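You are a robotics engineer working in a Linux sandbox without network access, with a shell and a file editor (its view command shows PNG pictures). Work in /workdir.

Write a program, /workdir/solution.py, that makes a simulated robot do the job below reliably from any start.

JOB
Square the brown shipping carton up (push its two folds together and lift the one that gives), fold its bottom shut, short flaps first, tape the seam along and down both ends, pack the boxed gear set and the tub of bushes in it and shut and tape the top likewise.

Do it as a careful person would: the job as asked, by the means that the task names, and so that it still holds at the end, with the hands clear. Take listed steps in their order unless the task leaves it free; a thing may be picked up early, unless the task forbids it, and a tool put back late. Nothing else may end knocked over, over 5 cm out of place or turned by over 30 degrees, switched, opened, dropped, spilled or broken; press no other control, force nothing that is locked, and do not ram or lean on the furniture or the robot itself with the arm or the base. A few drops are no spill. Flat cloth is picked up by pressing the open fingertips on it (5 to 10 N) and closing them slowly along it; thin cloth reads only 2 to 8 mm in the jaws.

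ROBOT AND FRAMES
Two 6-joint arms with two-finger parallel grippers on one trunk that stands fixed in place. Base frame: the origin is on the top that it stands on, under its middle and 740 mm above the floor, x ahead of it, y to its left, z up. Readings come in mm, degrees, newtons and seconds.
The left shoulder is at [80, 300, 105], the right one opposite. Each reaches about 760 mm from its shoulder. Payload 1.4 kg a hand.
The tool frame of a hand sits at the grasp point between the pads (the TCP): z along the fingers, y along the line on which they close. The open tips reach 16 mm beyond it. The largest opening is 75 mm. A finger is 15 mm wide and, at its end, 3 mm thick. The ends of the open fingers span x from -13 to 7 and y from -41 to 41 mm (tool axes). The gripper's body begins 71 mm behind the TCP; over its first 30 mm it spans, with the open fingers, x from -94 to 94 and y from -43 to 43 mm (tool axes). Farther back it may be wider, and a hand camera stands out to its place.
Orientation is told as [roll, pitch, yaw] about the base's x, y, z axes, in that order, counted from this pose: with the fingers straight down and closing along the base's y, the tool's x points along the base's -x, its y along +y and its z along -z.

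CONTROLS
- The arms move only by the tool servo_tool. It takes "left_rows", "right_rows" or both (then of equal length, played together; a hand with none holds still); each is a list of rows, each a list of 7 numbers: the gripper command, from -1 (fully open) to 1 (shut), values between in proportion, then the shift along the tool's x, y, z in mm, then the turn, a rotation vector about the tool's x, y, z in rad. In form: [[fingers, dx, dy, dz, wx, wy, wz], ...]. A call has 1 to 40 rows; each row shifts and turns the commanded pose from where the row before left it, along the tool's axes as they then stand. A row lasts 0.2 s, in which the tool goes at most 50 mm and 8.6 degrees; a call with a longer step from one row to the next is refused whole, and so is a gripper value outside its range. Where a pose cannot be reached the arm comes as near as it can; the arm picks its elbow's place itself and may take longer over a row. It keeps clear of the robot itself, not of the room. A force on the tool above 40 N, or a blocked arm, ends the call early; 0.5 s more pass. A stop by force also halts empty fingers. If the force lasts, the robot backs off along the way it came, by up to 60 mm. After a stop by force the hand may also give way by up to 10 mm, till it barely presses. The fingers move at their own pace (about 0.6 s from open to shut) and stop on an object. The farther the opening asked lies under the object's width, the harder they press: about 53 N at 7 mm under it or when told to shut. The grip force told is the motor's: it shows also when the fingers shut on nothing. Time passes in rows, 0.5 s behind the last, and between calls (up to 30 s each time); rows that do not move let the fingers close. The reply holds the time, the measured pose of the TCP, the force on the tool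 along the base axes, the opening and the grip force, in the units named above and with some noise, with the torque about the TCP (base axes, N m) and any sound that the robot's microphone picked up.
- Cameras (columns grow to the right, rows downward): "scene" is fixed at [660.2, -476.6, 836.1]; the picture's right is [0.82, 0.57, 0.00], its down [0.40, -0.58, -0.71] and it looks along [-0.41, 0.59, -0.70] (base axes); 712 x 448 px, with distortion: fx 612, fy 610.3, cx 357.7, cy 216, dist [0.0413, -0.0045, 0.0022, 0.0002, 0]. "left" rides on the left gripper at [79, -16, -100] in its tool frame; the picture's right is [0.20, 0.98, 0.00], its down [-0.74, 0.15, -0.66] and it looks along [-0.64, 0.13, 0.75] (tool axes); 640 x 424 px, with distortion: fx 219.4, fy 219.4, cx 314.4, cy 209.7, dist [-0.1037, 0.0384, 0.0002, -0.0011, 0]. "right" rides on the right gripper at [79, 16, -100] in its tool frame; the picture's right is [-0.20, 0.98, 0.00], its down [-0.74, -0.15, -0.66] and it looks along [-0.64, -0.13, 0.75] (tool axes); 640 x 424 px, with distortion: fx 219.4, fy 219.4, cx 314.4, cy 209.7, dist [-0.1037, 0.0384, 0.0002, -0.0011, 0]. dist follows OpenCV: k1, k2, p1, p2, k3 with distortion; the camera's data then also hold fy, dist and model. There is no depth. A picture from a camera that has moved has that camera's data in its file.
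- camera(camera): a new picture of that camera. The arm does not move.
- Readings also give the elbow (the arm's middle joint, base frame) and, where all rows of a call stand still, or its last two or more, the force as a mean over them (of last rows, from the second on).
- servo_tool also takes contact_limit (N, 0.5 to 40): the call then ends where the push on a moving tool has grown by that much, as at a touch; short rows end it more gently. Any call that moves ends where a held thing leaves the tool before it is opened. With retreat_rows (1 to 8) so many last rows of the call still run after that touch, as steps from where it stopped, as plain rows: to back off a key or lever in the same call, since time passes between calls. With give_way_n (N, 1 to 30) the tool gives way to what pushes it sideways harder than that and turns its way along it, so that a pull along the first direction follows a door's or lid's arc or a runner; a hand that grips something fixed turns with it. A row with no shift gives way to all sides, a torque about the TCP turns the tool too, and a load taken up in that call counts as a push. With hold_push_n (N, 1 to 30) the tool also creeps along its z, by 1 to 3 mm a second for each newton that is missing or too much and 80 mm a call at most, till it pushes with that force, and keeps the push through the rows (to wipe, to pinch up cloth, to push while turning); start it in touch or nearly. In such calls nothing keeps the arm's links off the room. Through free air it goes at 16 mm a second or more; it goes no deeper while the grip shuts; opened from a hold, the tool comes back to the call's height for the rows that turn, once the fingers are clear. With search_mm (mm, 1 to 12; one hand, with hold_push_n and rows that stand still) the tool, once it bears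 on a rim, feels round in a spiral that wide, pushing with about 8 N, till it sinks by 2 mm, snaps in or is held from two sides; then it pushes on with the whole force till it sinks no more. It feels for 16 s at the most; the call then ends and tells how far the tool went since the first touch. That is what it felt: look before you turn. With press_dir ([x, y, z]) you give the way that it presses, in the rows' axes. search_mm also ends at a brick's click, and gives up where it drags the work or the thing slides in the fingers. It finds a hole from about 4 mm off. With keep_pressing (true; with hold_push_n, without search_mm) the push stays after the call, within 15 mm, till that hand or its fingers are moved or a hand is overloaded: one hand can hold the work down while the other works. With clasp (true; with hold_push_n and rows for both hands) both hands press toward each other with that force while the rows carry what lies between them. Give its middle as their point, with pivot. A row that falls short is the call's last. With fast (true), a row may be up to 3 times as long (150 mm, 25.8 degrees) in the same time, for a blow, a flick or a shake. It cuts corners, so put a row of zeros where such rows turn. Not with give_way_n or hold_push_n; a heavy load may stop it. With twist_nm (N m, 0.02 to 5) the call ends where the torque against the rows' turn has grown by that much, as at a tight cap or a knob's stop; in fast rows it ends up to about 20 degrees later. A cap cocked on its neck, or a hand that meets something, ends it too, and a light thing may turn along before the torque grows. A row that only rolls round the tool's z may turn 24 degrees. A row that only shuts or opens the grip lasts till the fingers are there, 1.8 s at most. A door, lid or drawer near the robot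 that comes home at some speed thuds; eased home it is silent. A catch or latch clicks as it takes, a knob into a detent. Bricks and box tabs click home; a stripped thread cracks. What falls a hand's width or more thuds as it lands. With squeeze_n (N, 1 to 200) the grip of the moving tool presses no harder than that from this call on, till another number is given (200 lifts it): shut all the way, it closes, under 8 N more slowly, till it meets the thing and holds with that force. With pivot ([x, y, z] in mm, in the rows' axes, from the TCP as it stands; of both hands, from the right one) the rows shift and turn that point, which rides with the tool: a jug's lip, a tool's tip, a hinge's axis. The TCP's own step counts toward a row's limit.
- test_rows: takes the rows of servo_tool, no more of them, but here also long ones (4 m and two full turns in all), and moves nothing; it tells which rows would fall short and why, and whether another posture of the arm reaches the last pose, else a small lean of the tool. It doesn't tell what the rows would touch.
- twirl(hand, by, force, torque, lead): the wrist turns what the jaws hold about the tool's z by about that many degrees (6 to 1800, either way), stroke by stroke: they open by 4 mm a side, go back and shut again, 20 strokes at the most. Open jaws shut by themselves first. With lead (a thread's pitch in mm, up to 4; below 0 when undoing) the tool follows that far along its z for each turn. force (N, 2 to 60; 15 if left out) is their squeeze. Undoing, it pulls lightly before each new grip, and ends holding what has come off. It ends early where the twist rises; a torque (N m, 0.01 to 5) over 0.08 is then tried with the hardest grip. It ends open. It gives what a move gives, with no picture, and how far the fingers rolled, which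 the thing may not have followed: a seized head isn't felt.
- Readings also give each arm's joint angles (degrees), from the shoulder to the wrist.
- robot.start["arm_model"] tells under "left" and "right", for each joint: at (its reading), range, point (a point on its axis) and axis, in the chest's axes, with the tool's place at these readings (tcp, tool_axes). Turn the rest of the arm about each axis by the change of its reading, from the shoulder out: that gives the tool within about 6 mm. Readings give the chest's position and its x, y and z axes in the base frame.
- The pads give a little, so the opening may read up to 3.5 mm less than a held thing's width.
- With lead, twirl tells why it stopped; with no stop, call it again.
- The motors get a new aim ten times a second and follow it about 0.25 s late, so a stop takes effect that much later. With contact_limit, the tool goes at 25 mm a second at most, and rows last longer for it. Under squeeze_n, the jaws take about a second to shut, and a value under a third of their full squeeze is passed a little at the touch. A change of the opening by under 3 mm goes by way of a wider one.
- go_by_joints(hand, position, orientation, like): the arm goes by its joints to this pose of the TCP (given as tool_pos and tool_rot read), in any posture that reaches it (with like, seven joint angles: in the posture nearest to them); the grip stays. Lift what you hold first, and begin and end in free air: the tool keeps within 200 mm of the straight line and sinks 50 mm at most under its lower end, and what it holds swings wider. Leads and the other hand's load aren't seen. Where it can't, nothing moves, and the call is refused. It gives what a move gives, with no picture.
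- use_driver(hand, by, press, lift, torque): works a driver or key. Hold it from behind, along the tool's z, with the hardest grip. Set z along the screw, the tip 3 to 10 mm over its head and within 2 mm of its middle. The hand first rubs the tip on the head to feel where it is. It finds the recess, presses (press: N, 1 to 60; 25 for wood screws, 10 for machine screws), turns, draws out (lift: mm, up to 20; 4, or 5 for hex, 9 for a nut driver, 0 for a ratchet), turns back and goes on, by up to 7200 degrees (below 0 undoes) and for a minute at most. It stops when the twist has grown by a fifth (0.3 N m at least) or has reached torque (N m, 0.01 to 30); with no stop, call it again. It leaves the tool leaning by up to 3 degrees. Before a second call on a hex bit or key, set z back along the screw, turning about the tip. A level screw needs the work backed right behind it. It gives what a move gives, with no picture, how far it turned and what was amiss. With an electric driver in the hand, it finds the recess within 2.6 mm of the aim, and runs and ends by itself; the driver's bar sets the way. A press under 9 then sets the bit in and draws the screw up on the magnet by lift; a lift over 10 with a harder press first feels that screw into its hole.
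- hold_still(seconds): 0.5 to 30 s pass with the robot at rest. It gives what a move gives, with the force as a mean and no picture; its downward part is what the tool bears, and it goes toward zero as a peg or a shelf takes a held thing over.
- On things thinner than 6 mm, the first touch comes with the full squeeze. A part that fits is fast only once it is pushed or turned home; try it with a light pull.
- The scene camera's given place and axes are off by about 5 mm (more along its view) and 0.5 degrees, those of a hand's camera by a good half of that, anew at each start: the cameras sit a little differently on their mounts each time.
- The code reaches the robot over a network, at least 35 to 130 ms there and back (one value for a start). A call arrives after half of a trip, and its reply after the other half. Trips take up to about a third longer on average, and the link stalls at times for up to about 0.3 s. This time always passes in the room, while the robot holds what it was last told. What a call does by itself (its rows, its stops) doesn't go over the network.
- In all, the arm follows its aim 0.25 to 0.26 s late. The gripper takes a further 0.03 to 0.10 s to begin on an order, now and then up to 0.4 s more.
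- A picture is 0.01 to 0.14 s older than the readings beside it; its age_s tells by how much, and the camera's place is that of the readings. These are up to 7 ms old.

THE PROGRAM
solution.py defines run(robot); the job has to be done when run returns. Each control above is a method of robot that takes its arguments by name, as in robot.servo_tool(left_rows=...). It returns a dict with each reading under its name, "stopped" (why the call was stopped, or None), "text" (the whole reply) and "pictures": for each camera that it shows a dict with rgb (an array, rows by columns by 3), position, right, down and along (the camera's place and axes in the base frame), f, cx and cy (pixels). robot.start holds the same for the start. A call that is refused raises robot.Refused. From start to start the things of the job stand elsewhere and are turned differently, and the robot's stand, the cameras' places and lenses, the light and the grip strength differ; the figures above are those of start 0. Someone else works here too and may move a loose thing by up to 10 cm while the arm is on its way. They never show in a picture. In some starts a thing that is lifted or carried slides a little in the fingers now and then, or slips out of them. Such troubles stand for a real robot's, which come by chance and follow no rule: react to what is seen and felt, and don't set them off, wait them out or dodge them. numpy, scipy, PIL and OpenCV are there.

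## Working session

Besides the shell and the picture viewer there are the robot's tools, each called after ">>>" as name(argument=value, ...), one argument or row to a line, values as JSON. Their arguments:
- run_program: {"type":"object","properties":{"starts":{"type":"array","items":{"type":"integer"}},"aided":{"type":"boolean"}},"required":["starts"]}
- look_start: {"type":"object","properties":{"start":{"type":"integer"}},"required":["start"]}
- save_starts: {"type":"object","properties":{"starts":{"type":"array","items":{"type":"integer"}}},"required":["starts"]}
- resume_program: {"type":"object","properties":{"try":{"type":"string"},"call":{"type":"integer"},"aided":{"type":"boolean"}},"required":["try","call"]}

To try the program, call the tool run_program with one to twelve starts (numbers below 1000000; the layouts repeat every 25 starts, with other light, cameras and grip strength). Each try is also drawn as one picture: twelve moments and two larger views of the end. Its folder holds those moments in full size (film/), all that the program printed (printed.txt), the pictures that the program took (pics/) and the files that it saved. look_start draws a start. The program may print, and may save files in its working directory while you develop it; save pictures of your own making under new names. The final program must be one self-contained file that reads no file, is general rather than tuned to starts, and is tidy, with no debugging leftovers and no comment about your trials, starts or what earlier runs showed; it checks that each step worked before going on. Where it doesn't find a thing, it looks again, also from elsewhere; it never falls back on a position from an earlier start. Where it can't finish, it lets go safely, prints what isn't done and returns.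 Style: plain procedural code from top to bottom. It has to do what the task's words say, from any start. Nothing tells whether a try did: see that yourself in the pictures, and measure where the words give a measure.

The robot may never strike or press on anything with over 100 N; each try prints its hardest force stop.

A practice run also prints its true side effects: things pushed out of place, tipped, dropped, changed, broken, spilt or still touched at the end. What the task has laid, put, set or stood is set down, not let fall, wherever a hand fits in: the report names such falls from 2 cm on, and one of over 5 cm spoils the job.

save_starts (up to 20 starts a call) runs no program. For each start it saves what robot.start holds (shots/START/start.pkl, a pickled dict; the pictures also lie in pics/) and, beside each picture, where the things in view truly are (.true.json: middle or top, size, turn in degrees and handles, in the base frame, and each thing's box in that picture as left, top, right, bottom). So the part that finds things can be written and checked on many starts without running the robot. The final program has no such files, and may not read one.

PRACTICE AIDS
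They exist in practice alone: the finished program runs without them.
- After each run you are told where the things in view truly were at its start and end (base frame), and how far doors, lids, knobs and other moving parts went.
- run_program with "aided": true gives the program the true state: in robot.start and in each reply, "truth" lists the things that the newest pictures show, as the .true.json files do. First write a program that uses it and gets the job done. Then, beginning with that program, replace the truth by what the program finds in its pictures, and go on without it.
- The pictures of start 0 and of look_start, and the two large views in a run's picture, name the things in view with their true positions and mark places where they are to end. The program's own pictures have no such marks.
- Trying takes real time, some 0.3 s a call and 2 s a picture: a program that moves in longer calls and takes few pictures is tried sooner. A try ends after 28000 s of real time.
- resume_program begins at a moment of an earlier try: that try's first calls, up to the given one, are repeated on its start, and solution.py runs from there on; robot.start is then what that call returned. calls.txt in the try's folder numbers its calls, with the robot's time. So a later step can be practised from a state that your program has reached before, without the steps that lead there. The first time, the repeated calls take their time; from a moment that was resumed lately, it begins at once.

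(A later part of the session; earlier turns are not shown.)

```bash
cd /workdir && cat src/g_find.py src/h_work.py src/i_turn.py
```

```text
# ---------------------------------------------------------------- finding the things

SLANT = frame([0, -96, 0], rx(-28))  # the leaflet's face
LOOKS = {
    "gear set": [("white orange", 0.35, lattice(np.linspace(-44, 44, 9), [-20, -7, 7, 20], 36)), ("white", 0.2, border(47, 23, 36)),
                 ("warm", 0.2, border(47, 22, 8)), ("table", 0.25, border(68, 43, 18))],
    "tub": [("blue pale white", 0.25, ring(0, 0, 38, 11)), ("blue", 0.3, ring(0, 0, 38, 23)), ("blue pale", 0.2, ring(0, 0, 15, 21)),
            ("table", 0.25, ring(0, 0, 19, 44))],
    "gun": [("red", 0.25, ring(33, 8, 54, 26)), ("orange", 0.25, ring(33, 8, 50, 46)),
            ("red", 0.3, lattice(np.arange(-145, -40, 7), -17, 29)), ("table", 0.2, lattice(np.arange(-165, -60, 12), [-58, 24], 15))],
    "leaflet": [("white", 0.35, at(SLANT, lattice(np.linspace(-200, 200, 17), 0, [8, 290]))),
                ("white", 0.2, at(SLANT, lattice([-203, 203], 0, np.linspace(8, 290, 6)))),
                ("table", 0.25, lattice(np.linspace(-200, 200, 17), -110, 0)), ("table", 0.2, lattice([-226, 226], [-95, -80, -65], 0))],
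    "flat": [("card", 0.3, lattice(np.linspace(-150, 150, 9), np.linspace(-90, 90, 5), 10)), ("card", 0.35, border(170, 114, 10)),
             ("table", 0.35, border(193, 136, 10))]}
OUTLINES = {"gear set": "warm", "tub": "blue pale", "gun": "red orange"}


def outline(name, T):
    if name == "gun":
        return drum(T @ frame([33, 8, 0]), 54, 5, 53) + [block(T, [-153, -28, 14], [-33, -6, 44])]
    length, width, height = GOODS[name]
    if name == "tub":
        return drum(T, width / 2, height - 10, height) + drum(T, width / 2 - 3, 0, height - 10)
    return [block(T, [-length / 2, -width / 2, 0], [length / 2, width / 2, height])]


def note(name, T):
    """Keep where a thing is, and keep the arms off it."""
    S[name] = T
    if name == "gun":
        S["things"][name] = [block(T, [-154, -30, 0], [-20, -4, 48]), block(T, [-30, -63, 0], [154, 63, 58])]
    elif name == "leaflet":
        S["things"][name] = [block(T @ SLANT, [-210, 0, 0], [210, 10, 300]), block(T, [-210, -40, 0], [210, 96, 100])]
    else:
        length, width, height = GOODS[name]
        S["things"][name] = [block(T, [-length / 2, -width / 2, 0], [length / 2, width / 2, height])]
    return T


def find(views, name, middle, span, yaws=None):
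    """Where a loose thing lies, or None if the views do not show it."""
    if yaws is None:
        yaws = {"tub": [0], "gear set": np.arange(0, 180, 6), "gun": np.arange(0, 360, 4)}[name]
    rough = locate(views, LOOKS[name], middle, span, yaws, 5.0)
    x, share = fit(views, lambda x: outline(name, rough @ spot(*x)), OUTLINES[name], [8, 8, 0.01 if name == "tub" else 6], (9, 6, 4))
    score = match(views, LOOKS[name], rough @ spot(*x))
    say('find', name, (rough @ spot(*x))[:2, 3], round(yaw_of(rough) + x[2]), x, round(score, 2), round(share, 2))  #D
    return rough @ spot(*x) if score > 0.3 and share > 0.3 else None


def draw_postures():
    """Postures to look from, with each hand camera's frame in them."""
    qs = RANDOM.uniform([-110, -35, 55, -5, -62, -108], [110, 40, 135, 83, 62, 108], (14000, 6))
    qs = S["postures"] = qs[np.abs(qs[:, 1:4].sum(1) - 165) < 48]
    poses = np.array([fk("left", q) for q in qs])
    for h in HANDS:
        mount = inv(read_pose(h)) @ camera_frame(S["now"]["pictures"][h])
        S["eyes"][h] = frame(foot(h) - foot("left")) @ poses @ mount


def outlook(hand, points):
    """For each posture, the share of the points in the free part of the picture, their distance and how steeply it looks."""
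    eyes = S["eyes"][hand]
    X = (points - eyes[:, None, :3, 3]) @ eyes[:, :3, :3]
    u, v = (X[..., k] / np.maximum(X[..., 2], 1) for k in (0, 1))
    free = (np.abs(u) < 1.35) & (v > -0.95) & (v < np.where(np.abs(u) > 0.85, 0.6, -0.08))
    line = eyes[:, :3, 3] - points.mean(0)
    return free.mean(1), np.linalg.norm(line, axis=1), atan2(line[:, 2], np.hypot(line[:, 0], line[:, 1]))


def go_to_best(hand, costs, clearance=40.0):
    """Go to the cheapest posture that is well clear of everything."""
    gap = room(hand)
    good = (q for q in S["postures"][np.argsort(costs)[:600]] if gap(q) > clearance and fk(hand, q)[2, 3] > 90)
    for q, _ in zip(good, range(3)):
        try:
            return travel(hand, q, margin=18)
        except NoWay:
            continue
    raise Trouble("the %s hand finds no place to look from" % hand)


def watch(hand, points, steep=55.0, aside=-999.0):
    """Turn a hand's camera on the points, from a posture near the one that it is in and so far to its own side."""
    share, distance, slope = outlook(hand, points)
    way = np.abs(S["postures"] - S["aim"][hand]).max(1)
    side = SIDE[hand] * (S["eyes"][hand][:, 1] @ [0, 30, 100, 1] - points[:, 1].mean())
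    go_to_best(hand, 6 * (1 - share) + np.abs(distance - 340) / 120 + np.maximum(steep - slope, 0) / 15 + way / 90
               + np.maximum(aside - side, 0) / 30)


def survey():
    """Take pictures of the whole table, and of the flat carton from many postures."""
    reach = max(read_pose(h)[0, 3] for h in HANDS)
    S["things"] = {"unseen": [block(np.eye(4), [-900, -900, 0], [900, 900, 55]), block(np.eye(4), [-900, -900, 0], [-150, 900, 900]),
                              block(frame([reach, 0, 100], ry(25)), [0, -900, -100], [500, 900, 900])]}
    sides = {h: border(150, 130, 20) + [170, 500 * SIDE[h], 0] for h in HANDS}
    views = []
    for h in HANDS:
        watch(h, sides[h])
    views += take("scene", *HANDS)
    for h in HANDS:
        watch(h, border(130, 170, 20) + [190, 0, 0])
        views += take(h)
        balance(views)
        middle = locate(views, LOOKS["flat"], (200, 0), (200, 350), np.arange(0, 180, 3), 8.0)
        share, distance, slope = outlook(h, at(middle, border(180, 123, 10)))
        used = [S["aim"][h]]
        for _ in range(9):
            novelty = np.min([np.linalg.norm((S["postures"] - q) / [25, 18, 20, 22, 30, 60], axis=1) for q in used], axis=0)
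            way = np.abs(S["postures"] - S["aim"][h]).max(1)
            go_to_best(h, 20 * np.maximum(0.65 - share, 0) + np.maximum(distance - 330, 0) / 120 + np.maximum(35 - slope, 0) / 4
                       - novelty + way / 150, 30.0)
            used.append(S["aim"][h])
            views += take(h)
        watch(h, sides[h] + [110, -130 * SIDE[h], 0])
        views += take(h)
    views += take("scene")
    balance(views)
    return views, middle


def flat_at(middle):
    return lying(middle @ frame([-(LONG + WIDE) / 2, 0, 0]), FLAT)


def on_table(T):
    return spot(T[0, 3], T[1, 3], yaw_of(T))


def slot_darkness(views, middle):
    """How dark the flat carton is where the slots between the flaps of its upper layer would be."""
    ys = np.r_[-118:-55:9, 64:120:9]
    points = at(middle, lattice(np.arange(-16, 17, 2) - (LONG - WIDE) / 2, ys, 10)).reshape(-1, len(ys), 3)
    depths = []
    for view in views:
        light = sample(view["light"], project(view, points))[:, seen(view, points).all(0)]
        depths += list(np.median(light, axis=0) - light[4:-4].min(0)) if light.size else []
    return np.median(depths) if depths else 0.0


def map_table(views):
    """Find the blue table top, the leaflet that stands on it and the wall behind that."""
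    xs, ys = np.arange(-420, 700, 8.0), np.arange(-900, 900, 8.0)
    blue = evidence(views, "table", lattice(xs, ys, 0)).reshape(len(xs), len(ys)) > 0.2
    cells = np.argwhere(cv2.morphologyEx(blue.astype(np.uint8), cv2.MORPH_OPEN, np.ones((7, 7))))
    middle, size, yaw = cv2.minAreaRect(np.column_stack([xs[cells[:, 0]], ys[cells[:, 1]]]).astype(np.float32))
    top = spot(*middle, wrap(4 * yaw) / 4)
    half = np.abs(rz(yaw - yaw_of(top))[:2, :2] @ size) / 2 + 4
    S["table"] = (top, half)
    leaflet = locate(views, LOOKS["leaflet"], middle, half, np.arange(0, 360, 4), 8.0)
    leaflet = locate(views, LOOKS["leaflet"], leaflet[:2, 3], (16, 16), yaw_of(leaflet) + np.arange(-4, 4.5), 3.0)
    say('table', top[:2, 3], half, 'leaflet', leaflet[:2, 3], round(yaw_of(leaflet)), match(views, LOOKS["leaflet"], leaflet).round(2))  #D
    if match(views, LOOKS["leaflet"], leaflet) > 0.2:
        note("leaflet", leaflet)
        back = np.sign(leaflet[0, 1]) * half[0]
        S["things"]["wall"] = [block(top, [back, -2000, 0], [2 * back, 2000, 1500])]


def inside_table(points):
    """How far each point lies within the table's edge."""
    top, half = S["table"]
    return (half - np.abs(at(inv(top), points)[..., :2])).min(-1)


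def look_round():
    """Measure the robot's errors and find all things."""
    views, middle = survey()
    flat, share = calibrate(views, flat_at(middle))
    middle = on_table(flat["T"])
    if slot_darkness(views, middle @ spot(0, 0, 180)) > slot_darkness(views, middle):
        flat, share = calibrate(views, flat_at(middle @ spot(0, 0, 180)))
    found = {name: find(views, name, (220, 0), (280, 700)) for name in OUTLINES}
    if share < 0.8 or any(T is None for T in found.values()):
        raise Trouble("not all things are seen clearly")
    S["things"] = {}
    note_carton(flat)
    for name, T in found.items():
        note(name, T)
    S["gun's place"] = found["gun"]
    map_table(views)


def seek(name):
    """Look over the whole table for a loose thing that is not where it was."""
    for middle in (S[name][:3, 3], [200, 0, 0], [200, 450, 0], [200, -450, 0]):
        hands = [h for h in HANDS if SIDE[h] * middle[1] > -100 and not len(S["held"][h])]
        for h in hands:
            watch(h, border(110, 110, 20) + middle, aside=60 * (len(hands) - 1) or -999)
        T = find(shaded(take("scene", *hands), S["things"]["carton"]), name, (220, 0), (280, 700))
        if T is not None:
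            return note(name, T)
    raise Trouble("the %s is not to be seen" % name)


# ---------------------------------------------------------------- following the carton

def varied(box, x):
    """The carton shifted, turned and sheared, and with its flaps bent, by the parts of x."""
    T, angle = box["T"], box["angle"] + x[3]
    rise = abs(T[2, 1]) * WIDE / 2 * (sin(angle) - sin(box["angle"]))
    return carton(frame(T[:3, 3] + [x[0], x[1], rise], rz(x[2]) @ T[:3, :3]), angle, box["flaps"] + x[4:])


def upper_flaps(box):
    return [k for k in (2, 3, 0, 1, 6, 7, 4, 5) if box["T"][2, 2] * (1 if k < 4 else -1) > 0.5]


def carton_points(box):
    return np.vstack([at(T, lattice([-1, 0, 1], 0, [-1, 0, 1]) * (half - 4)) for T, half in carton_blocks(box)])


def flap_angle(views, box, k):
    """The angle at which a flap's rim lies on edges in the views, with card just inside it."""
    others = carton_blocks(box)
    w = others.pop(4 + k)[1][0]
    rim = np.vstack([lattice(np.linspace(6 - w, w - 6, 14), -CARD / 2, FLAP), lattice([-w, w], -CARD / 2, [35, 50, 65])])
    inward = np.where(rim[:, 2:] == FLAP, -EZ, -np.sign(rim[:, :1]) * EX)
    angles = np.arange(-30, 120, 2.0)
    points, inner, along = (np.array([at(flap_frame(box, k, a), p) for a in angles])
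                            for p in (rim, rim + 7 * inward, rim + np.cross(inward, EY)))
    scores = -np.abs(angles - box["flaps"][k]) / 150
    for view in views:
        eye, uv = view["T"][:3, 3], project(view, points)
        far = np.linalg.norm(points - eye, axis=2)
        free = first_hit(eye, unit(points - eye).reshape(-1, 3), others)[0].reshape(far.shape) > far - 3
        normal = unit(project(view, along) - uv + 1e-9)[..., ::-1] * [-1, 1]
        line = uv + np.array([-1.8, 0, 1.8])[:, None, None, None] * normal
        contrast = np.tanh(np.ptp(sample(view["light"], line), axis=0) / 0.25 + np.ptp(sample(view["warmth"], line), axis=0) / 80)
        card = sample(likeness(view, "card orange"), project(view, inner))
        scores += min(2 * view["f"] / far.mean(), 1) * (seen(view, points, uv) * free * (contrast - 0.25 - 0.7 * (1 - card))).mean(1)
    return angles[scores.argmax()]


def fit_carton(views, box, span):
    """The carton as the views show it, starting from a guess, and how well that fits."""
    here, flat = on_table(box["T"]), box["angle"] < 10
    parts = LOOKS["flat"] if flat else [("card orange", 1.0, at(inv(here), carton_points(box)))]
    there = locate(views, parts, here[:2, 3], (span, span), yaw_of(here) + np.arange(-0.3 * span, 0.3 * span + 1, 3))
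    box = moved(box, there @ inv(here) @ box["T"])
    doubt = np.r_[10, 10, 5, np.array([6.0] + [6 if k in upper_flaps(box) else 1.5 for k in range(8)]) * (0.001 if flat else 1)]
    for reaches in ((16, 11, 7), (7, 5, 4)):
        x, share = fit(views, lambda x: carton_blocks(varied(box, x)), "card orange", doubt, reaches, not flat)
        box = varied(box, x)
        for k in upper_flaps(box) if reaches[0] > 10 else []:
            box["flaps"][k] = flap_angle(views, box, k)
    return box, share


def observe(others=(), hands=HANDS):
    """Look at the carton and note its state; others are further states that it may be in."""
    views = []
    for steep, span in ((38, 110), (60, 250)):
        for h in hands:
            watch(h, carton_points(S["box"])[::3], steep, 130)
        views += take("scene", *hands)
        best = (None, 0.0)
        for guess in (S["box"], *others):
            if best[1] < 0.75:
                best = max(best, fit_carton(views, guess, span), key=lambda found: found[1])
        judge(*best)  #D
        if best[1] > 0.55:
            return note_carton(best[0])
    raise Trouble("the carton is not seen as it should be")


# ---------------------------------------------------------------- squaring the carton

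HOME = np.array([0.0, -5.0, 95.0, 65.0, 0.0, 0.0])


def tip(hand):
    return at(tool(hand), S["tip"][hand])


def shifted(T, by):
    return frame(by) @ T


def use_fingertips(widths):
    for h in widths:
        S["tip"][h] = TIP
    if any(abs(S["jaws"][h] - w) > 0.5 for h, w in widths.items()):
        jaws(widths, squeeze_n=200)


def low_fold(box):
    """The frame on the table at the fold that stays down."""
    corner = at(box["T"], [-(LONG + WIDE * cos(box["angle"])) / 2, -WIDE / 2 * sin(box["angle"]), 0])
    return spot(corner[0], corner[1], yaw_of(box["T"]))


def drag_flat(goal):
    """Slide the flat carton to a place under the spread fingertips of one hand."""
    middle = on_table(S["box"]["T"])
    options = [(h, spot(x, 0, yaw) @ tip_at([0, 0, 11], lean(0, 8, 180))) for h in HANDS for x in (0, -40) for yaw in range(0, 360, 30)]
    hand, press = max(options, key=lambda o: min(grip_ease(o[0], T @ o[1]) + 0.05 * ik(o[0], T @ o[1])[1] for T in (middle, goal)))
    make_room(hand, middle @ press)
    make_room(hand, goal @ press)
    use_fingertips({hand: 75.0})
    travel(hand, shifted(middle @ press, 30 * EZ))
    settle(hand)
    straight({hand: middle @ press}, 6)
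    straight({hand: middle @ press}, pushes={hand: -6 * EZ}, least=3)
    through({hand: [T @ press for T in glide(middle, goal, 8)]}, {hand: 2 * unit((goal - middle)[:3, 3]) - 6 * EZ})
    show(hand)  #D
    straight({hand: shifted(goal @ press, 3 * EZ)}, pushes={hand: NO_PUSH}, least=2)
    straight({hand: shifted(goal @ press, 40 * EZ)}, 12)
    note_carton(flat_at(goal))


def square_up():
    """Push the folds together and lift the one that gives, till the walls stand."""
    fold = low_fold(S["box"])
    along, yaw = fold[:3, 0], yaw_of(fold)
    lifter = "left" if along[1] > 0 else "right"
    stop, s = OTHER[lifter], SIDE[lifter]
    use_fingertips({lifter: 0, stop: 0})

    def lifting(point, tilt, skew=0.0):
        return tip_at(point, lean(yaw + 180 - s * skew, tilt, -90 * s))

    def stopping(point, tilt):
        return tip_at(point, lean(yaw, tilt, 90 * s))

    rest = at(fold, [-9, 0, -2])
    travel(lifter, lifting(at(fold, [385, 0, 35]), 15, 8))
    travel(stop, stopping(at(fold, [-20, 0, 35]), 30))
    straight({lifter: lifting(at(fold, [380, 0, 3]), 15, 8), stop: stopping(at(fold, [-12, 0, 3]), 30)}, 6)
    straight({stop: stopping(rest, 30)}, 3, {stop: 2 * along - 8 * EZ}, least=3)
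    straight({lifter: lifting(at(fold, [346, 0, 2]), 15, 8)}, 4)
    straight({lifter: aim(lifter), stop: aim(stop)}, 4, {lifter: -4 * along, stop: 6 * along - 11 * EZ}, least=2)
    corner = tip(stop) * [1, 1, 0] + 2 * EZ
    span = np.linalg.norm((tip(lifter) - corner)[:2])
    along = unit((tip(lifter) - corner) * [1, 1, 0])

    def slope(rise):
        return along * cos(rise) + EZ * sin(rise)

    def squeezing(rise, bevel, tilt):
        return {lifter: lifting(corner + (span - 3) * slope(rise), bevel - rise), stop: stopping(rest, tilt)}

    straight(squeezing(8, 15, 30), 8)
    straight(squeezing(14, 3, 42), 8, {lifter: -6 * slope(14)})
    # The walls part when the fingertips bear right on the creases, so they are rolled over the folds.
    parted = False
    for force, bevel, tilt in ((19, 3, 52), (20, 3, 42), (21, 3, 32), (24, 3, 52), (25, 3, 42), (25, 9, 30),
                               (28, 18, 50), (29, 12, 38), (30, 6, 24), (30, 0, 42), (30, 16, 52), (30, 8, 24)):
        straight(squeezing(14, bevel, tilt), 4, {lifter: -force * slope(14), stop: 0.65 * force * along - 14 * EZ}, least=4)
        parted = span - np.linalg.norm(tip(lifter) - tip(stop)) > 13
        say('squeeze', force, bevel, tilt, round(span - np.linalg.norm(tip(lifter) - tip(stop)), 1))  #D
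        if parted:
            break
    straight({h: aim(h) for h in HANDS}, 4, {lifter: -9 * slope(14), stop: 6 * along - 9 * EZ}, least=3)
    fold = spot(*(corner + 4 * along)[:2], atan2(along[1], along[0]))
    if not parted:
        straight(squeezing(0, 15, 30), 8)
        straight({lifter: shifted(aim(lifter), 30 * along + 5 * EZ), stop: shifted(aim(stop), 20 * EZ - 12 * along)},
                 8, {h: np.zeros(3) for h in HANDS})
        note_carton(lying(fold, FLAT))
        return
    folds = [at(fold, [LONG + WIDE * cos(a), 0, CARD + WIDE * sin(a)]) for a in np.arange(40, 107, 3.0)]
    path = [lifting(p + 9 * along - 12 * EZ, -5) for p in folds]
    straight({lifter: path[0], stop: stopping(rest, 50)}, 5, {lifter: -6 * slope(16)}, least=4)
    through({lifter: path}, {lifter: [-5 * unit(p - corner) for p in folds]})
    wait(10)
    show(lifter); tell()  #D
    through({lifter: path[:2:-2]}, {lifter: np.zeros(3)})
    straight({lifter: shifted(aim(lifter), 30 * along + 15 * EZ)}, 15)
    tell()  #D
    note_carton(lying(fold, 61))
    overbend(fold, lifter)


def overbend(fold, hand):
    """Lean the walls well past upright and hold them there, since the creases spring back."""
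    along, stop = fold[:3, 0], OTHER[hand]
    use_fingertips({hand: 36})

    def straddling(angle, off=0.0):
        top = 2 * CARD + WIDE * sin(angle)
        wall = (CARD + (top - 19 - CARD) * cos(angle)) / sin(angle)
        point = at(fold, [LONG + wall - 15.3 + 0.7 * off, 0, top - 9.5 + 0.7 * off])
        return tip_at(point, lean(yaw_of(fold) + 180, 32, -90 * SIDE[hand]))

    def push(angle, spring):
        steep = np.interp(angle, [60, 100, 135], [38, 70, 88])
        return max(4.0, spring / sin(angle - steep)) * -(along * cos(steep) + EZ * sin(steep))

    def rising(angles):
        through({hand: [straddling(a) for a in angles]}, {hand: [push(a, (a - 55) / 16) for a in angles]})

    straight({hand: straddling(61, 30)}, 15)
    straight({hand: straddling(61)}, 6)
    rising(np.linspace(61, 103, 14))
    show(hand); tell()  #D
    straight({stop: shifted(aim(stop), 12 * EZ - 15 * along)}, 8, {stop: np.zeros(3)})
    note_carton(lying(fold, 103))
    travel(stop, HOME, margin=12)
    tell()  #D
    rising(np.linspace(103, 138, 12)[1:])
    wait(16)
    show(hand); tell()  #D
    back = np.linspace(138, 82, 15)[1:]
    through({hand: [straddling(a) for a in back]}, {hand: [push(max(a, 110), (a - 82) / 12) for a in back]})
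    show(hand); tell()  #D
    straight({hand: straddling(82, 30)}, 6, {hand: np.zeros(3)})
    note_carton(lying(fold, 80))


# ---------------------------------------------------------------- moving the carton between both hands

CLASP = 7.0  # newtons


def facing_walls(box, pair):
    """Which of two opposite walls is on each hand's side."""
    return {h: max(pair, key=lambda k: SIDE[h] * wall_frames(box)[k][1, 3]) for h in HANDS}


def clasp(way, above=0.0, driver=None):
    """Take the carton by its short walls through a list of poses.

    Each hand presses a little toward a fold, which keeps the walls square. With driver, the
    right hand has its fingers spread, starts with these axes and turns with the carton.
    """
    box = S["box"]
    boxes = [box] + [moved(box, T) for T in way]
    picks = np.linspace(0, len(way), 4).round().astype(int)
    shapes = [carton_blocks(boxes[i]) for i in picks]
    widths = {"left": 0.0, "right": 0.0 if driver is None else 52.0}
    aside = np.clip(0.5 * (93.0 - box["angle"]), -4, 9)
    paths, inward, spots = {}, {}, {}
    for h, k in facing_walls(box, (0, 1)).items():
        local = above * wall_frames(box)[k][2, :3] * [1, 0, 1] + [aside, -CARD, 0]
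        points = spots[h] = [at(wall_frames(b)[k], local) for b in boxes]
        inward[h] = [wall_frames(b)[k][:3, 1] for b in boxes]
        if widths[h]:
            axes = [(b["T"] @ inv(box["T"]))[:3, :3] @ driver for b in boxes]
        else:
            s = SIDE[h]
            choices = leans(-s * np.array([90, 75, 105, 65, 50, 120]), (58, 50, 42), s * np.array([-80, -60, -35, 0, 135, -135, 90]))
            best = easiest(h, choices, lambda c: [touching(points[i], lean(*c), inward[h][i]) for i in picks], shapes, enough=26)
            axes = [lean(*best)] * len(boxes)
        paths[h] = [touching(p, R, n) for p, R, n in zip(points, axes, inward[h])]
    pushes = {h: CLASP * unit(np.subtract(spots[OTHER[h]], spots[h])) for h in HANDS}
    use_fingertips(widths)
    for h in HANDS:
        travel(h, shifted(paths[h][0], -18 * inward[h][0]), margin=14)
    settle(*HANDS, within=3.0)
    straight({h: shifted(paths[h][0], 2 * inward[h][0]) for h in HANDS}, 5)
    straight({h: paths[h][0] for h in HANDS}, 5, {h: pushes[h][0] for h in HANDS}, least=3)
    slack = sum((tool(h) @ frame(TIP) - aim(h) @ frame(TIP))[:3, 3] @ inward[h][0] for h in HANDS)
    say('slack', round(slack, 1)); onwalls()  #D
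    paths = {h: [shifted(T, slack / 2 * n) for T, n in zip(paths[h], inward[h])] for h in HANDS}
    through({h: paths[h][1:] for h in HANDS}, {h: pushes[h][1:] for h in HANDS})
    onwalls(); tell()  #D
    through({h: [shifted(paths[h][-1], -d * inward[h][-1]) for d in (0, 0, 4, 10, 20)] for h in HANDS},
            {h: [f * pushes[h][-1] for f in (0.5, 0.1, 0, 0, 0)] for h in HANDS})
    note_carton(boxes[-1])


def glide(A, B, step=12.0):
    """Poses from A to B, starting and ending gently."""
    far, angle = apart(A, B)
    n = int(max(far / step, angle / (step / 2.5))) + 2
    return [between(A, B, t) for t in np.cumsum(np.r_[0.5, np.ones(n - 2), 0.5]) / (n - 1)]


def carry(x, y, by):
    """Move the carton to a place and turn it by so many degrees; one that lies on its side is slid."""
    T = S["box"]["T"]
    goal = frame([x, y, T[2, 3]], rz(by) @ T[:3, :3])
    if abs(T[2, 2]) < 0.5:
        clasp(glide(T, goal), -15.0)
    else:
        clasp([shifted(T, 5 * EZ)] + glide(shifted(T, 6 * EZ), shifted(goal, 6 * EZ)) + [shifted(goal, -EZ)], 20.0)


def quarter_turn(sign, place):
    """Lift the carton, turn it a quarter round the line between the hands and set it down at the place."""
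    box = S["box"]
    T = box["T"]
    skew = wrap(2 * (yaw_of(T) - 90)) / 2

    def raised(t, gap):
        R = rz((1 - t) * skew) @ ry(90 * sign * t) @ rz(-skew) @ T[:3, :3]
        low = min(B[2, 3] - np.abs(B[2, :3]) @ half for B, half in carton_blocks(moved(box, frame(R=R))))
        return frame([*(T + t * (place - T))[:2, 3], gap - low], R)

    way = [raised(0, g) for g in (4, 10)] + [raised(t, 16) for t in np.linspace(0, 1, 21)] + [raised(1, g) for g in (10, 5, 0, -3)]
    clasp(way, driver=rz(skew) @ ry(14 - 45 * sign) @ lean(90, 57, 180))
    note_carton(moved(box, raised(1, 0)))
```

```bash
cd /workdir && cat src/j_fold.py src/k_tape.py src/m_pack.py
```

```text
# ---------------------------------------------------------------- folding flaps

def bent(box, pair, angle):
    flaps = box["flaps"].copy()
    flaps[list(pair)] = angle
    return carton(box["T"], box["angle"], flaps)


def plan_folds(pair, end, reach, choices, fade, hands=HANDS, along=0.0):
    """For each hand, a function that gives its pose and its push at an angle of its flap."""
    box = S["box"]
    angles = np.linspace(0, end, 4)
    shapes = [carton_blocks(bent(box, pair, a)) for a in angles]

    def pressing(hand, k, choice, angle, off=0.0):
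        skew, tilt, roll = choice
        F, inward = flap_frame(box, k, angle), flap_frame(box, k, 0)[:3, 1]
        azimuth = atan2(inward[1], inward[0]) + SIDE[hand] * skew * (1 - fade * angle / end)
        R = lean(azimuth, max(tilt - 0.22 * max(angle - 20, 0), 28), -SIDE[hand] * roll)
        push = np.interp(angle, [0, 45, 90], [0, 200 / reach, 260 / reach]) * F[:3, 1]
        return touching(at(F, [0, -CARD - off, reach]) + along * seam_frame(box)[:3, 0], R, F[:3, 1]), push

    plans, busy = {}, OTHER[hands[0]]
    mates = None if busy in hands else [body(busy, S["aim"][busy])[0]] * len(angles)
    for h in hands:
        k = facing_walls(box, [k % 4 for k in pair])[h] + pair[0] // 4 * 4
        best = easiest(h, choices, lambda c: [pressing(h, k, c, a)[0] for a in angles], shapes, mates=mates, enough=24)
        plans[h] = partial(pressing, h, k, best)
        mates = [body(h, true_ik(h, plans[h](a)[0])[0], 0.0)[0] for a in angles]
    return plans


def meet_flaps(plans):
    use_fingertips({h: 0.0 for h in plans})
    for h, plan in plans.items():
        travel(h, plan(0, 20)[0], margin=14)
    settle(*plans, within=3.0)
    straight({h: plan(0)[0] for h, plan in plans.items()}, 8)


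def bend_flaps(plans, start, end):
    """Push the flaps from one angle to another; False if one of them does not give."""
    angles = np.linspace(start, end, int((end - start) / 5) + 1)[1:]
    through({h: [plan(a)[0] for a in angles] for h, plan in plans.items()},
            {h: [plan(a)[1] for a in angles] for h, plan in plans.items()})
    lags = [(at(aim(h), TIP) - tip(h)) @ unit(plan(end)[1]) for h, plan in plans.items()]
    say('bend', end, np.round(lags)); tell()  #D
    return abs(sum(lags)) < 10 + 4 * len(lags)


def leave_flaps(plans, start, rest):
    angles = np.linspace(start, rest, int((start - rest) / 10) + 2)
    through({h: [plan(a)[0] for a in angles] + [plan(rest, off)[0] for off in (12, 25)] for h, plan in plans.items()},
            {h: [f * S["push"][h][:3] for f in np.r_[np.linspace(1, 0, len(angles)), 0, 0]] for h in plans})


def fold_short(pair, end):
    """Fold both short flaps in, far past level and long enough for the creases to set."""
    plans = plan_folds(pair, end, 52, leans((0, 15, -15, 30, 45, -30), (60, 52, 45), (180, 150, -150)), 0.65)
    meet_flaps(plans)
    bend_flaps(plans, 0, end)
    wait(15)
    tell()  #D
    leave_flaps(plans, end, 72)
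    note_carton(bent(S["box"], pair, end - 48))


def trap_short_flaps():
    """Hold both short flaps down with the left hand while the right hand turns its long flap over them."""
    box = S["box"]
    seam, k = seam_frame(box), facing_walls(box, (2, 3))["right"] + 4
    R = lean(yaw_of(seam) - 90, 20, 180)

    def pinching(tilt, angle, back=0.0):
        T = seam @ frame([-84, -(WIDE + CARD) / 2, FLAP - 14], lean(0, tilt, 180)) @ frame(-back * EZ)
        return flap_frame(box, k, angle) @ inv(flap_frame(box, k, 0)) @ T

    tilt = easiest("right", (55, 62, 48, 70), lambda t: [pinching(t, 0, 50), pinching(t, 0), pinching(t, 45)], [None] * 3)
    use_fingertips({"left": 75.0, "right": 45.0})
    travel("right", pinching(tilt, 0, 55), margin=12)
    settle("right", within=2.5)
    straight({"right": pinching(tilt, 0)}, 9)
    travel("left", reaching("left", tip_at(at(seam, [0, 20, 95]), R)), margin=12)
    straight({"left": tip_at(at(seam, [0, 18, 32]), R)}, 10)
    settle("left")
    straight({"left": tip_at(at(seam, [0, 18, -9]), R)}, 5, {"left": -2 * EZ})
    jaws({"right": 6.5})
    tell()  #D
    through({"right": [pinching(tilt, a) for a in np.linspace(3, 45, 13)]})
    tell(); show('right'); snap('scene')  #D
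    straight({"left": reaching("left", tip_at(at(seam, [15, 30, 100]), R))}, 12, {"left": NO_PUSH})
    note_carton(bent(bent(box, (4, 5), 88), [k], 38))


def fold_long(pair):
    """Fold both long flaps over the short ones."""
    choices = leans((0, 15, 30, 45, 60, -15), (60, 52, 68), (60, 90, 30, 180, 135))
    if pair[0] < 4:
        plans = plan_folds(pair, 92, 54, choices, 0.0)
        meet_flaps(plans)
        if not bend_flaps(plans, 0, 40):
            leave_flaps(plans, 30, 0)
            return False
        bend_flaps(plans, 40, 92)
    else:
        # The goods keep the short flaps from being overbent, so they stand in the long flaps' way.
        trap_short_flaps()
        plans, pinch = plan_folds(pair, 92, 56, choices, 0.0, ["left"], -30), aim("right")
        meet_flaps(plans)
        bend_flaps({**plans, "right": lambda a: (pinch, plans["left"](a)[1] * [-0.7, -0.7, 0.01])}, 0, 92)
        straight({"left": aim("left")}, pushes={"left": -9 * EZ})
        snap('scene')  #D
        jaws({"right": 30.0})
        straight({"right": aim("right") @ frame(-55 * EZ)}, 10)
        tell()  #D
        k = facing_walls(S["box"], (2, 3))["right"] + 4
        note_carton(bent(bent(S["box"], pair, 90), [k], 15))
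        right = plan_folds(pair, 92, 56, choices, 0.0, ["right"], 20)
        meet_flaps(right)
        bend_flaps(right, 0, 92)
        plans.update(right)
    wait(15)
    tell()  #D
    leave_flaps(plans, 92, 40)
    note_carton(bent(bent(S["box"], pair, 48), [k - 2 for k in pair], 90))
    return True


# ---------------------------------------------------------------- taping

GUN_WEIGHT, GUN_MIDDLE = 4.5, np.array([15.0, -3.0, 29.0])
END = LONG / 2 + CARD
TAIL = 50.0  # how far the roller goes down each end
PRESS, HOLD = 6.3, 13.0  # newtons on the roller, and under the hand that holds the carton
NO_PUSH = np.zeros(3)


def seam_frame(box):
    """A frame on the shut side that is up, with x along the seam and away from the robot."""
    T = box["T"]
    yaw = wrap(2 * yaw_of(T)) / 2
    return spot(T[0, 3], T[1, 3], yaw, T[2, 3] + HIGH / 2 + CARD)


def rolling(seam, along, up, forward):
    """The tool's pose with the roller's axle at a place of the seam's frame and the gun leaning forward."""
    R = ry(forward) @ np.column_stack([-EZ, -EX, EY])
    return seam @ frame([along, 0, up], R) @ frame(-ROLLER) @ S["grip"]


def holding(seam, along, up, skew, tilt):
    """The right hand with a fingertip on either side of the seam."""
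    return touching(at(seam, [along, 0, up]), lean(yaw_of(seam) + skew, tilt, 180), -EZ)


def hold_flaps():
    """Press both long flaps flat with the open fingers of the right hand, near the seam's far end."""
    seam = seam_frame(S["box"])
    use_fingertips({"right": 75.0})

    def path(c):
        return [holding(seam, 58, 65, 30, c[0] + 6), holding(seam, 60, 6, 35, c[0]), holding(seam, 65, -2, c[1], c[0])]

    poses = path(easiest("right", [(t, s) for s in (48, 42) for t in (35, 42, 50)], path, [None] * 3, 75.0))
    travel("right", poses[0], margin=10)
    settle("right", within=2.5)
    straight({"right": poses[1]}, 8, {"right": -2 * EZ})
    straight({"right": poses[2]}, 5, {"right": -9 * EZ})


def lift_holder():
    straight({"right": aim("right") @ frame([0, 0, -35])}, 8, {"right": NO_PUSH})
    travel("right", HOME, margin=14)


def bring_gun():
    """Hang the gun before the carton's near end, by way of the air over the carton."""
    seam = seam_frame(S["box"])
    make_room("left", rolling(seam, -END, 100, 8))
    travel("left", rolling(seam, -40, 105, 12), margin=25, pace=0.7)
    straight({"left": rolling(seam, -END - ROLLER_RADIUS - 28, 100, 8)}, 14)
    straight({"left": rolling(seam, -END - ROLLER_RADIUS - 24, -TAIL, 7)}, 16)


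def measure_grip():
    """See with the other hand's camera how the gun hangs in the fingers, and where the carton stands."""
    G = tool("left") @ inv(S["grip"])
    watch("right", np.vstack([at(G, GUN_BALLS[:, :3]), carton_points(S["box"])[::9]]), 35, 130)
    views = take("scene", "right")
    pivot = frame(S["grip"][:3, 3])

    def hanging(x):
        return G @ pivot @ nudge(x) @ inv(pivot)

    clear = shaded(views + take("left"), S["things"]["carton"])
    G = max((hanging(np.array([slide, 0, 0, 0, pitch, 0])) for slide in range(-16, 25, 8) for pitch in range(-12, 25, 3)),
            key=lambda T: match(clear, LOOKS["gun"][:3], T))
    x, share = fit(clear, lambda x: outline("gun", hanging(x)), OUTLINES["gun"], [6, 1.5, 3, 1, 4, 1], (12, 8, 5, 4))
    gun()  #D
    in_hand("left", "gun", inv(hanging(x)) @ tool("left"))
    say('grip', x, round(share, 2)); gun()  #D
    box, share = fit_carton(shaded(views, [block(hanging(x), [-154, -63, 0], [154, 63, 58])]), S["box"], 110)
    judge(box, share)  #D
    if share > 0.55:
        note_carton(box)


def tape_seam():
    """Roll one strip up the near end, along the seam and down the far end, and cut it."""
    seam, r = seam_frame(S["box"]), ROLLER_RADIUS
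    ahead = seam[:3, 0]

    def roll(along, up, forward, push, step=4.0, least=1, hold=None):
        goals, pushes = {"left": rolling(seam, along, up, forward)}, {"left": push}
        if hold is not None:
            goals["right"], pushes["right"] = aim("right"), hold
        S["heard"] = ""
        straight(goals, step, pushes, least)
        say('roll', along, up, forward, at(inv(seam), tip("left")).round(0), felt_push("left"), S["heard"])  #D
        return S["heard"]

    straight({"left": rolling(seam, -END - r - 16, -TAIL, 5)}, 6)
    settle("left", within=2.5)
    tell()  #D
    roll(-END - r, -TAIL, 5, 0.7 * ahead)
    roll(-END - r, -TAIL, 5, PRESS * ahead, least=4, hold=-HOLD * EZ - 2.5 * ahead)
    near = at(inv(seam), tip("left"))[0] + r - 2
    roll(near - r, -9, 5, PRESS * ahead, 5)
    tell()  #D
    roll(near - r, 3, 5, ahead, least=3, hold=-9 * EZ)
    roll(near - r, r + 11, 5, 0.4 * ahead)
    for ahead_by in (13, 18, 23, 28):
        roll(near + ahead_by, r + 7, 5, NO_PUSH)
        if at(inv(seam), tip("left"))[0] > near + 8:
            break
    roll(near + ahead_by, r, 5, 0.4 * ahead - PRESS * EZ, least=5)
    lift_holder()
    tell()  #D
    roll(0, r, 25, -PRESS * EZ, 5)
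    roll(60, r, 40, -PRESS * EZ, 5)
    mates = [np.vstack(body("left", S["aim"]["left"]))] * 2
    choice = easiest("right", [(s, t) for s in (45, 30, 60) for t in (35, 45, 25)],
                     lambda c: [holding(seam, -55, up, *c) for up in (25, 0)], [None] * 2, 75.0, mates)
    travel("right", holding(seam, -55, 25, *choice), margin=14)
    straight({"right": holding(seam, -55, -2, *choice)}, 6)
    roll(60, r, 42, -PRESS * EZ, least=3, hold=-HOLD * EZ)
    roll(END - 15, r, 48, -PRESS * EZ, 5)
    roll(END + 1, r, 48, -PRESS * EZ, 3)
    roll(END + r, r - 2, 50, -EZ, least=3)
    for more in (0, 4, 8, 12, 16):
        roll(END + r + 9 + more, -12 - more / 2, 52, NO_PUSH)
        if at(inv(seam), tip("left"))[2] < -9:
            break
    roll(END + r, -13, 52, -0.7 * ahead - 0.5 * EZ)
    roll(END + r, -13, 52, -PRESS * ahead - 0.7 * EZ, least=4, hold=-HOLD * EZ + 2.5 * ahead)
    roll(END + r, -TAIL, 52, -PRESS * ahead - 0.7 * EZ)
    snap('scene'); tell()  #D
    for forward in (42, 35, 28, 20):
        if "snap" in roll(END + r, -TAIL, forward, -PRESS * ahead - 0.7 * EZ, 6):
            break
    roll(END + r + 8, -TAIL, forward, NO_PUSH, least=4, hold=-6 * EZ)
    roll(END + r + 25, -TAIL + 20, 45, NO_PUSH, 8)
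    lift_holder()


# ---------------------------------------------------------------- picking up and setting down

HOVER = 65 * EZ
GRIP_WIDTHS = {"gear set": (47, 59), "tub": (45, 59), "gun": (15, 30)}
FLOOR = 2 * CARD


def good_grip(offset, tilt):
    return frame([offset, 0, 28], lean(0, tilt, 180))


def grips(name, for_work):
    """Tool poses in a thing's frame: those to pack or to tape with, or all that do to move it."""
    if name == "gun":
        return [GUN_GRIP @ frame(R=ry(-4) @ rz(spin)) for spin in ((0,) if for_work else (0, 180))]
    spins = range(0, 360, 180 if name == "gear set" else 30)
    offset = 28 if for_work and name == "gear set" else 0
    return [frame(R=rz(spin)) @ good_grip(offset, tilt) for tilt in ((38,) if for_work else (8, 30, 19, 42)) for spin in spins]


def thing_balls(name):
    if name == "gun":
        return GUN_BALLS
    reach = GOODS[name][0] / 2 - 27
    return np.array([[x, 0, 24, 33] for x in (-reach, 0, reach)])


def in_hand(hand, name, grip):
    """Note that the hand holds a thing; grip is the tool's pose in the thing's frame."""
    balls = thing_balls(name)
    S["things"].pop(name, None)
    S["holds"][hand], S["grip"] = name, grip
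    S["held"][hand] = np.column_stack([at(inv(grip), balls[:, :3]), balls[:, 3]])
    if name == "gun":
        S["load"][hand], S["tip"][hand] = (GUN_WEIGHT, at(inv(grip), GUN_MIDDLE)), at(inv(grip), ROLLER)


def empty(hand):
    S["holds"][hand], S["held"][hand], S["load"][hand] = None, np.zeros((0, 4)), (0.0, np.zeros(3))
    S["tip"][hand], S["push"][hand] = np.zeros(3), np.zeros(6)


def grip_ease(hand, T):
    poses = (T, shifted(T, HOVER))
    if min(ik(hand, P)[1] for P in poses) < 0:
        return -99.0
    return min(min(ease(hand, P, S["things"]["carton"], 75.0).min() for P in poses), 28.0)


def best_grip(hand, name, T, for_work):
    """The grip that suits the hand best for the thing at T, and its ease."""
    shape = S["things"].pop(name, None)
    choices = grips(name, for_work)
    scores = [grip_ease(hand, T @ grip) - 0.05 * k - 0.02 * abs(ik(hand, T @ grip)[0][5]) for k, grip in enumerate(choices)]
    if shape:
        S["things"][name] = shape
    return choices[int(np.argmax(scores))], max(scores)


def make_room(hand, T):
    """Take the other hand away if it is near where this one is to go."""
    other, there = OTHER[hand], np.vstack(body(hand, true_ik(hand, T)[0]))
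    if ball_gap(there, body(other, S["aim"][other])[0][:FIXED]) < 50:
        travel(other, HOME + [25 * SIDE[other], -20, 15, 0, 0, 0], margin=14)


def check_hold(hand):
    name = S["holds"][hand]
    if not GRIP_WIDTHS[name][0] < opening(hand) < GRIP_WIDTHS[name][1]:
        raise Trouble("the %s is not in the fingers" % name)


def pick(hand, name, for_work):
    """Look at a thing from close by, grip it from above and lift it."""
    empty(hand)
    for _ in range(4):
        grip = best_grip(hand, name, S[name], for_work)[0]
        make_room(hand, S[name] @ grip)
        jaws({hand: 60.0 if name == "gun" else 75.0}, squeeze_n=200)
        travel(hand, shifted(S[name] @ grip, HOVER), margin=16)
        settle(hand)
        was, yaws = S[name], [0] if name == "tub" else yaw_of(S[name]) + np.arange(-40, 41, 4)
        now = find(shaded(take(hand, "scene"), S["things"]["carton"]), name, was[:2, 3], (110, 110), yaws)
        far, angle = apart(was, seek(name) if now is None else note(name, now))
        if far < 14 and angle < 8:
            break
    else:
        raise Trouble("the %s does not stay where it is seen" % name)
    T = S[name] @ grip
    straight({hand: shifted(T, 34 * EZ)}, 10)
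    settle(hand)
    straight({hand: T}, 8)
    if tool(hand)[2, 3] > T[2, 3] + 9:
        straight({hand: shifted(T, HOVER)}, 10)
        raise Trouble("the fingers came down on the %s" % name)
    jaws({hand: 0.0}, squeeze_n=200 if name == "gun" else 35)
    in_hand(hand, name, grip)
    check_hold(hand)
    straight({hand: shifted(T, HOVER)}, 10)
    check_hold(hand)


def put(hand, place):
    """Set down on the table what the hand holds."""
    name, T = S["holds"][hand], place @ S["grip"]
    make_room(hand, T)
    travel(hand, shifted(T, HOVER), margin=22, pace=0.7)
    settle(hand, within=3.0)
    straight({hand: shifted(T, 8 * EZ)}, 10)
    straight({hand: shifted(T, -4 * EZ)}, 3)
    weight, S["tip"][hand] = S["load"][hand]
    if weight:
        straight({hand: shifted(T, -EZ)}, 3, {hand: -weight * EZ}, least=4)
    jaws({hand: 60.0 if name == "gun" else 75.0}, squeeze_n=200)
    empty(hand)
    straight({hand: shifted(T, HOVER)}, 14)
    note(name, place)


def free_places(name, hands, keep_out):
    """Places for a thing that are clear of all else, those handiest for these hands first."""
    balls = thing_balls(name)
    feet = [block(frame(foot(h)), [-45, -105, -105], [45, 105, 100]) for h in HANDS]
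    blocks = POLE + feet + [b for other, thing in S["things"].items() if other != name for b in thing]
    spots, found = lattice(np.arange(0, 580, 20), np.arange(-700, 701, 20), 0), []
    for yaw in range(0, 360, {"gun": 15, "gear set": 30, "tub": 45}[name]):
        laid = np.tile(np.column_stack([balls[:, :3] @ rz(yaw).T * [1, 1, 0.3], balls[:, 3]]), (len(spots), 1, 1))
        laid[..., :3] += spots[:, None]
        gaps, clear = (block_gaps(laid.reshape(-1, 4), near).reshape(len(spots), -1).min(1) for near in (blocks, keep_out + feet))
        edge = (inside_table(laid[..., :3]) - laid[..., 3]).min(1)
        held = spots + rz(yaw) @ grips(name, False)[0][:3, 3]
        cost = np.max([np.abs(np.linalg.norm((held - foot(h))[:, :2], axis=1) - 320) for h in hands], axis=0)
        cost -= 2 * np.minimum(gaps, 55) + 2 * np.minimum(edge, 25)
        found += [(cost[k], *spots[k, :2], yaw) for k in np.flatnonzero((gaps > 22) & (clear > 0) & (edge > 4))]
    return [spot(*place) for _, *place in sorted(found)]


def place_for(name, hand, grip, taker, for_work, keep_out):
    """A free place where this hand can set the thing down and the taker can pick it up, or None."""
    best, tried = (4.0, None), 0
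    for place in free_places(name, {hand, taker}, keep_out):
        if tried > 150 or best[0] > 17:
            break
        if ik(hand, place @ grip)[1] > 6 and any(ik(taker, place @ g)[1] > 6 for g in grips(name, for_work)):
            shape, tried = S["things"].pop(name, []), tried + 1
            score = grip_ease(hand, place @ grip)
            S["things"][name] = shape
            if score > best[0]:
                best = max(best, (min(score, best_grip(taker, name, place, for_work)[1]), place), key=lambda b: b[0])
    return best[1]


def hand_to(taker, name, for_work=True, keep_out=()):
    """Move a thing, from hand to hand if need be, till it lies clear of the boxes and in the taker's reach."""
    balls, keep_out = thing_balls(name), list(keep_out)
    for _ in range(4):
        here = np.column_stack([at(S[name], balls[:, :3]), balls[:, 3]])
        if best_grip(taker, name, S[name], for_work)[1] > 2 and (not keep_out or block_gaps(here, keep_out).min() > -12):
            return
        hand = max(HANDS, key=lambda h: best_grip(h, name, S[name], False)[1] + 15 * (h == taker))
        grip = best_grip(hand, name, S[name], False)[0]
        place = place_for(name, hand, grip, taker, for_work, keep_out)
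        if place is None and hand != taker:
            place = place_for(name, hand, grip, taker, False, [])
        if place is None:
            break
        say('move', name, hand, place[:2, 3], round(yaw_of(place)))  #D
        pick(hand, name, False)
        put(hand, place if name == "gun" else on_table(place @ grip @ inv(S["grip"])))
    raise NoWay("there is no free place for the %s" % name)


# ---------------------------------------------------------------- packing

def reaching(hand, T):
    """The pose, leaned away from the shoulder as far as the wrist needs to bend and to clear the carton."""
    axis, middle = unit(np.cross(T[:3, 3] - foot(hand), EZ)), T[:3, 3] + 50 * EZ
    for angle in np.radians(np.arange(0, 46, 2)):
        P = frame(middle, turn(axis * angle)) @ frame(-middle) @ T
        q, spare = true_ik(hand, P)
        if spare > 5 and block_gaps(body(hand, q)[0][HAND_BALLS:FIXED], S["things"]["carton"]).min() > 0:
            break
    return P


def pack(hand, name, end):
    """Set one of the goods down at one end of the open carton."""
    def inside(x, z):
        seam = seam_frame(S["box"])
        return reaching(hand, spot(*seam[:2, 3], yaw_of(seam) + end, FLOOR) @ frame([x, 0, z]) @ good_grip(0, 38))

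    way = [(48, 205), (52, 153), (62, 135), (62, 85), (54, 50)]
    hand_to(hand, name)
    pick(hand, name, True)
    observe(hands=[OTHER[hand]])
    make_room(hand, inside(*way[0]))
    travel(hand, inside(*way[0]), margin=20, pace=0.7)
    settle(hand, within=2.5)
    for point in way[1:] + [(54, 8)]:
        straight({hand: inside(*point)}, 9)
        show(hand)  #D
    straight({hand: inside(54, -3)}, 3)
    show(hand); snap(hand); tell()  #D
    jaws({hand: 70.0})
    empty(hand)
    for point in way[::-1]:
        straight({hand: inside(*point)}, 14)
```

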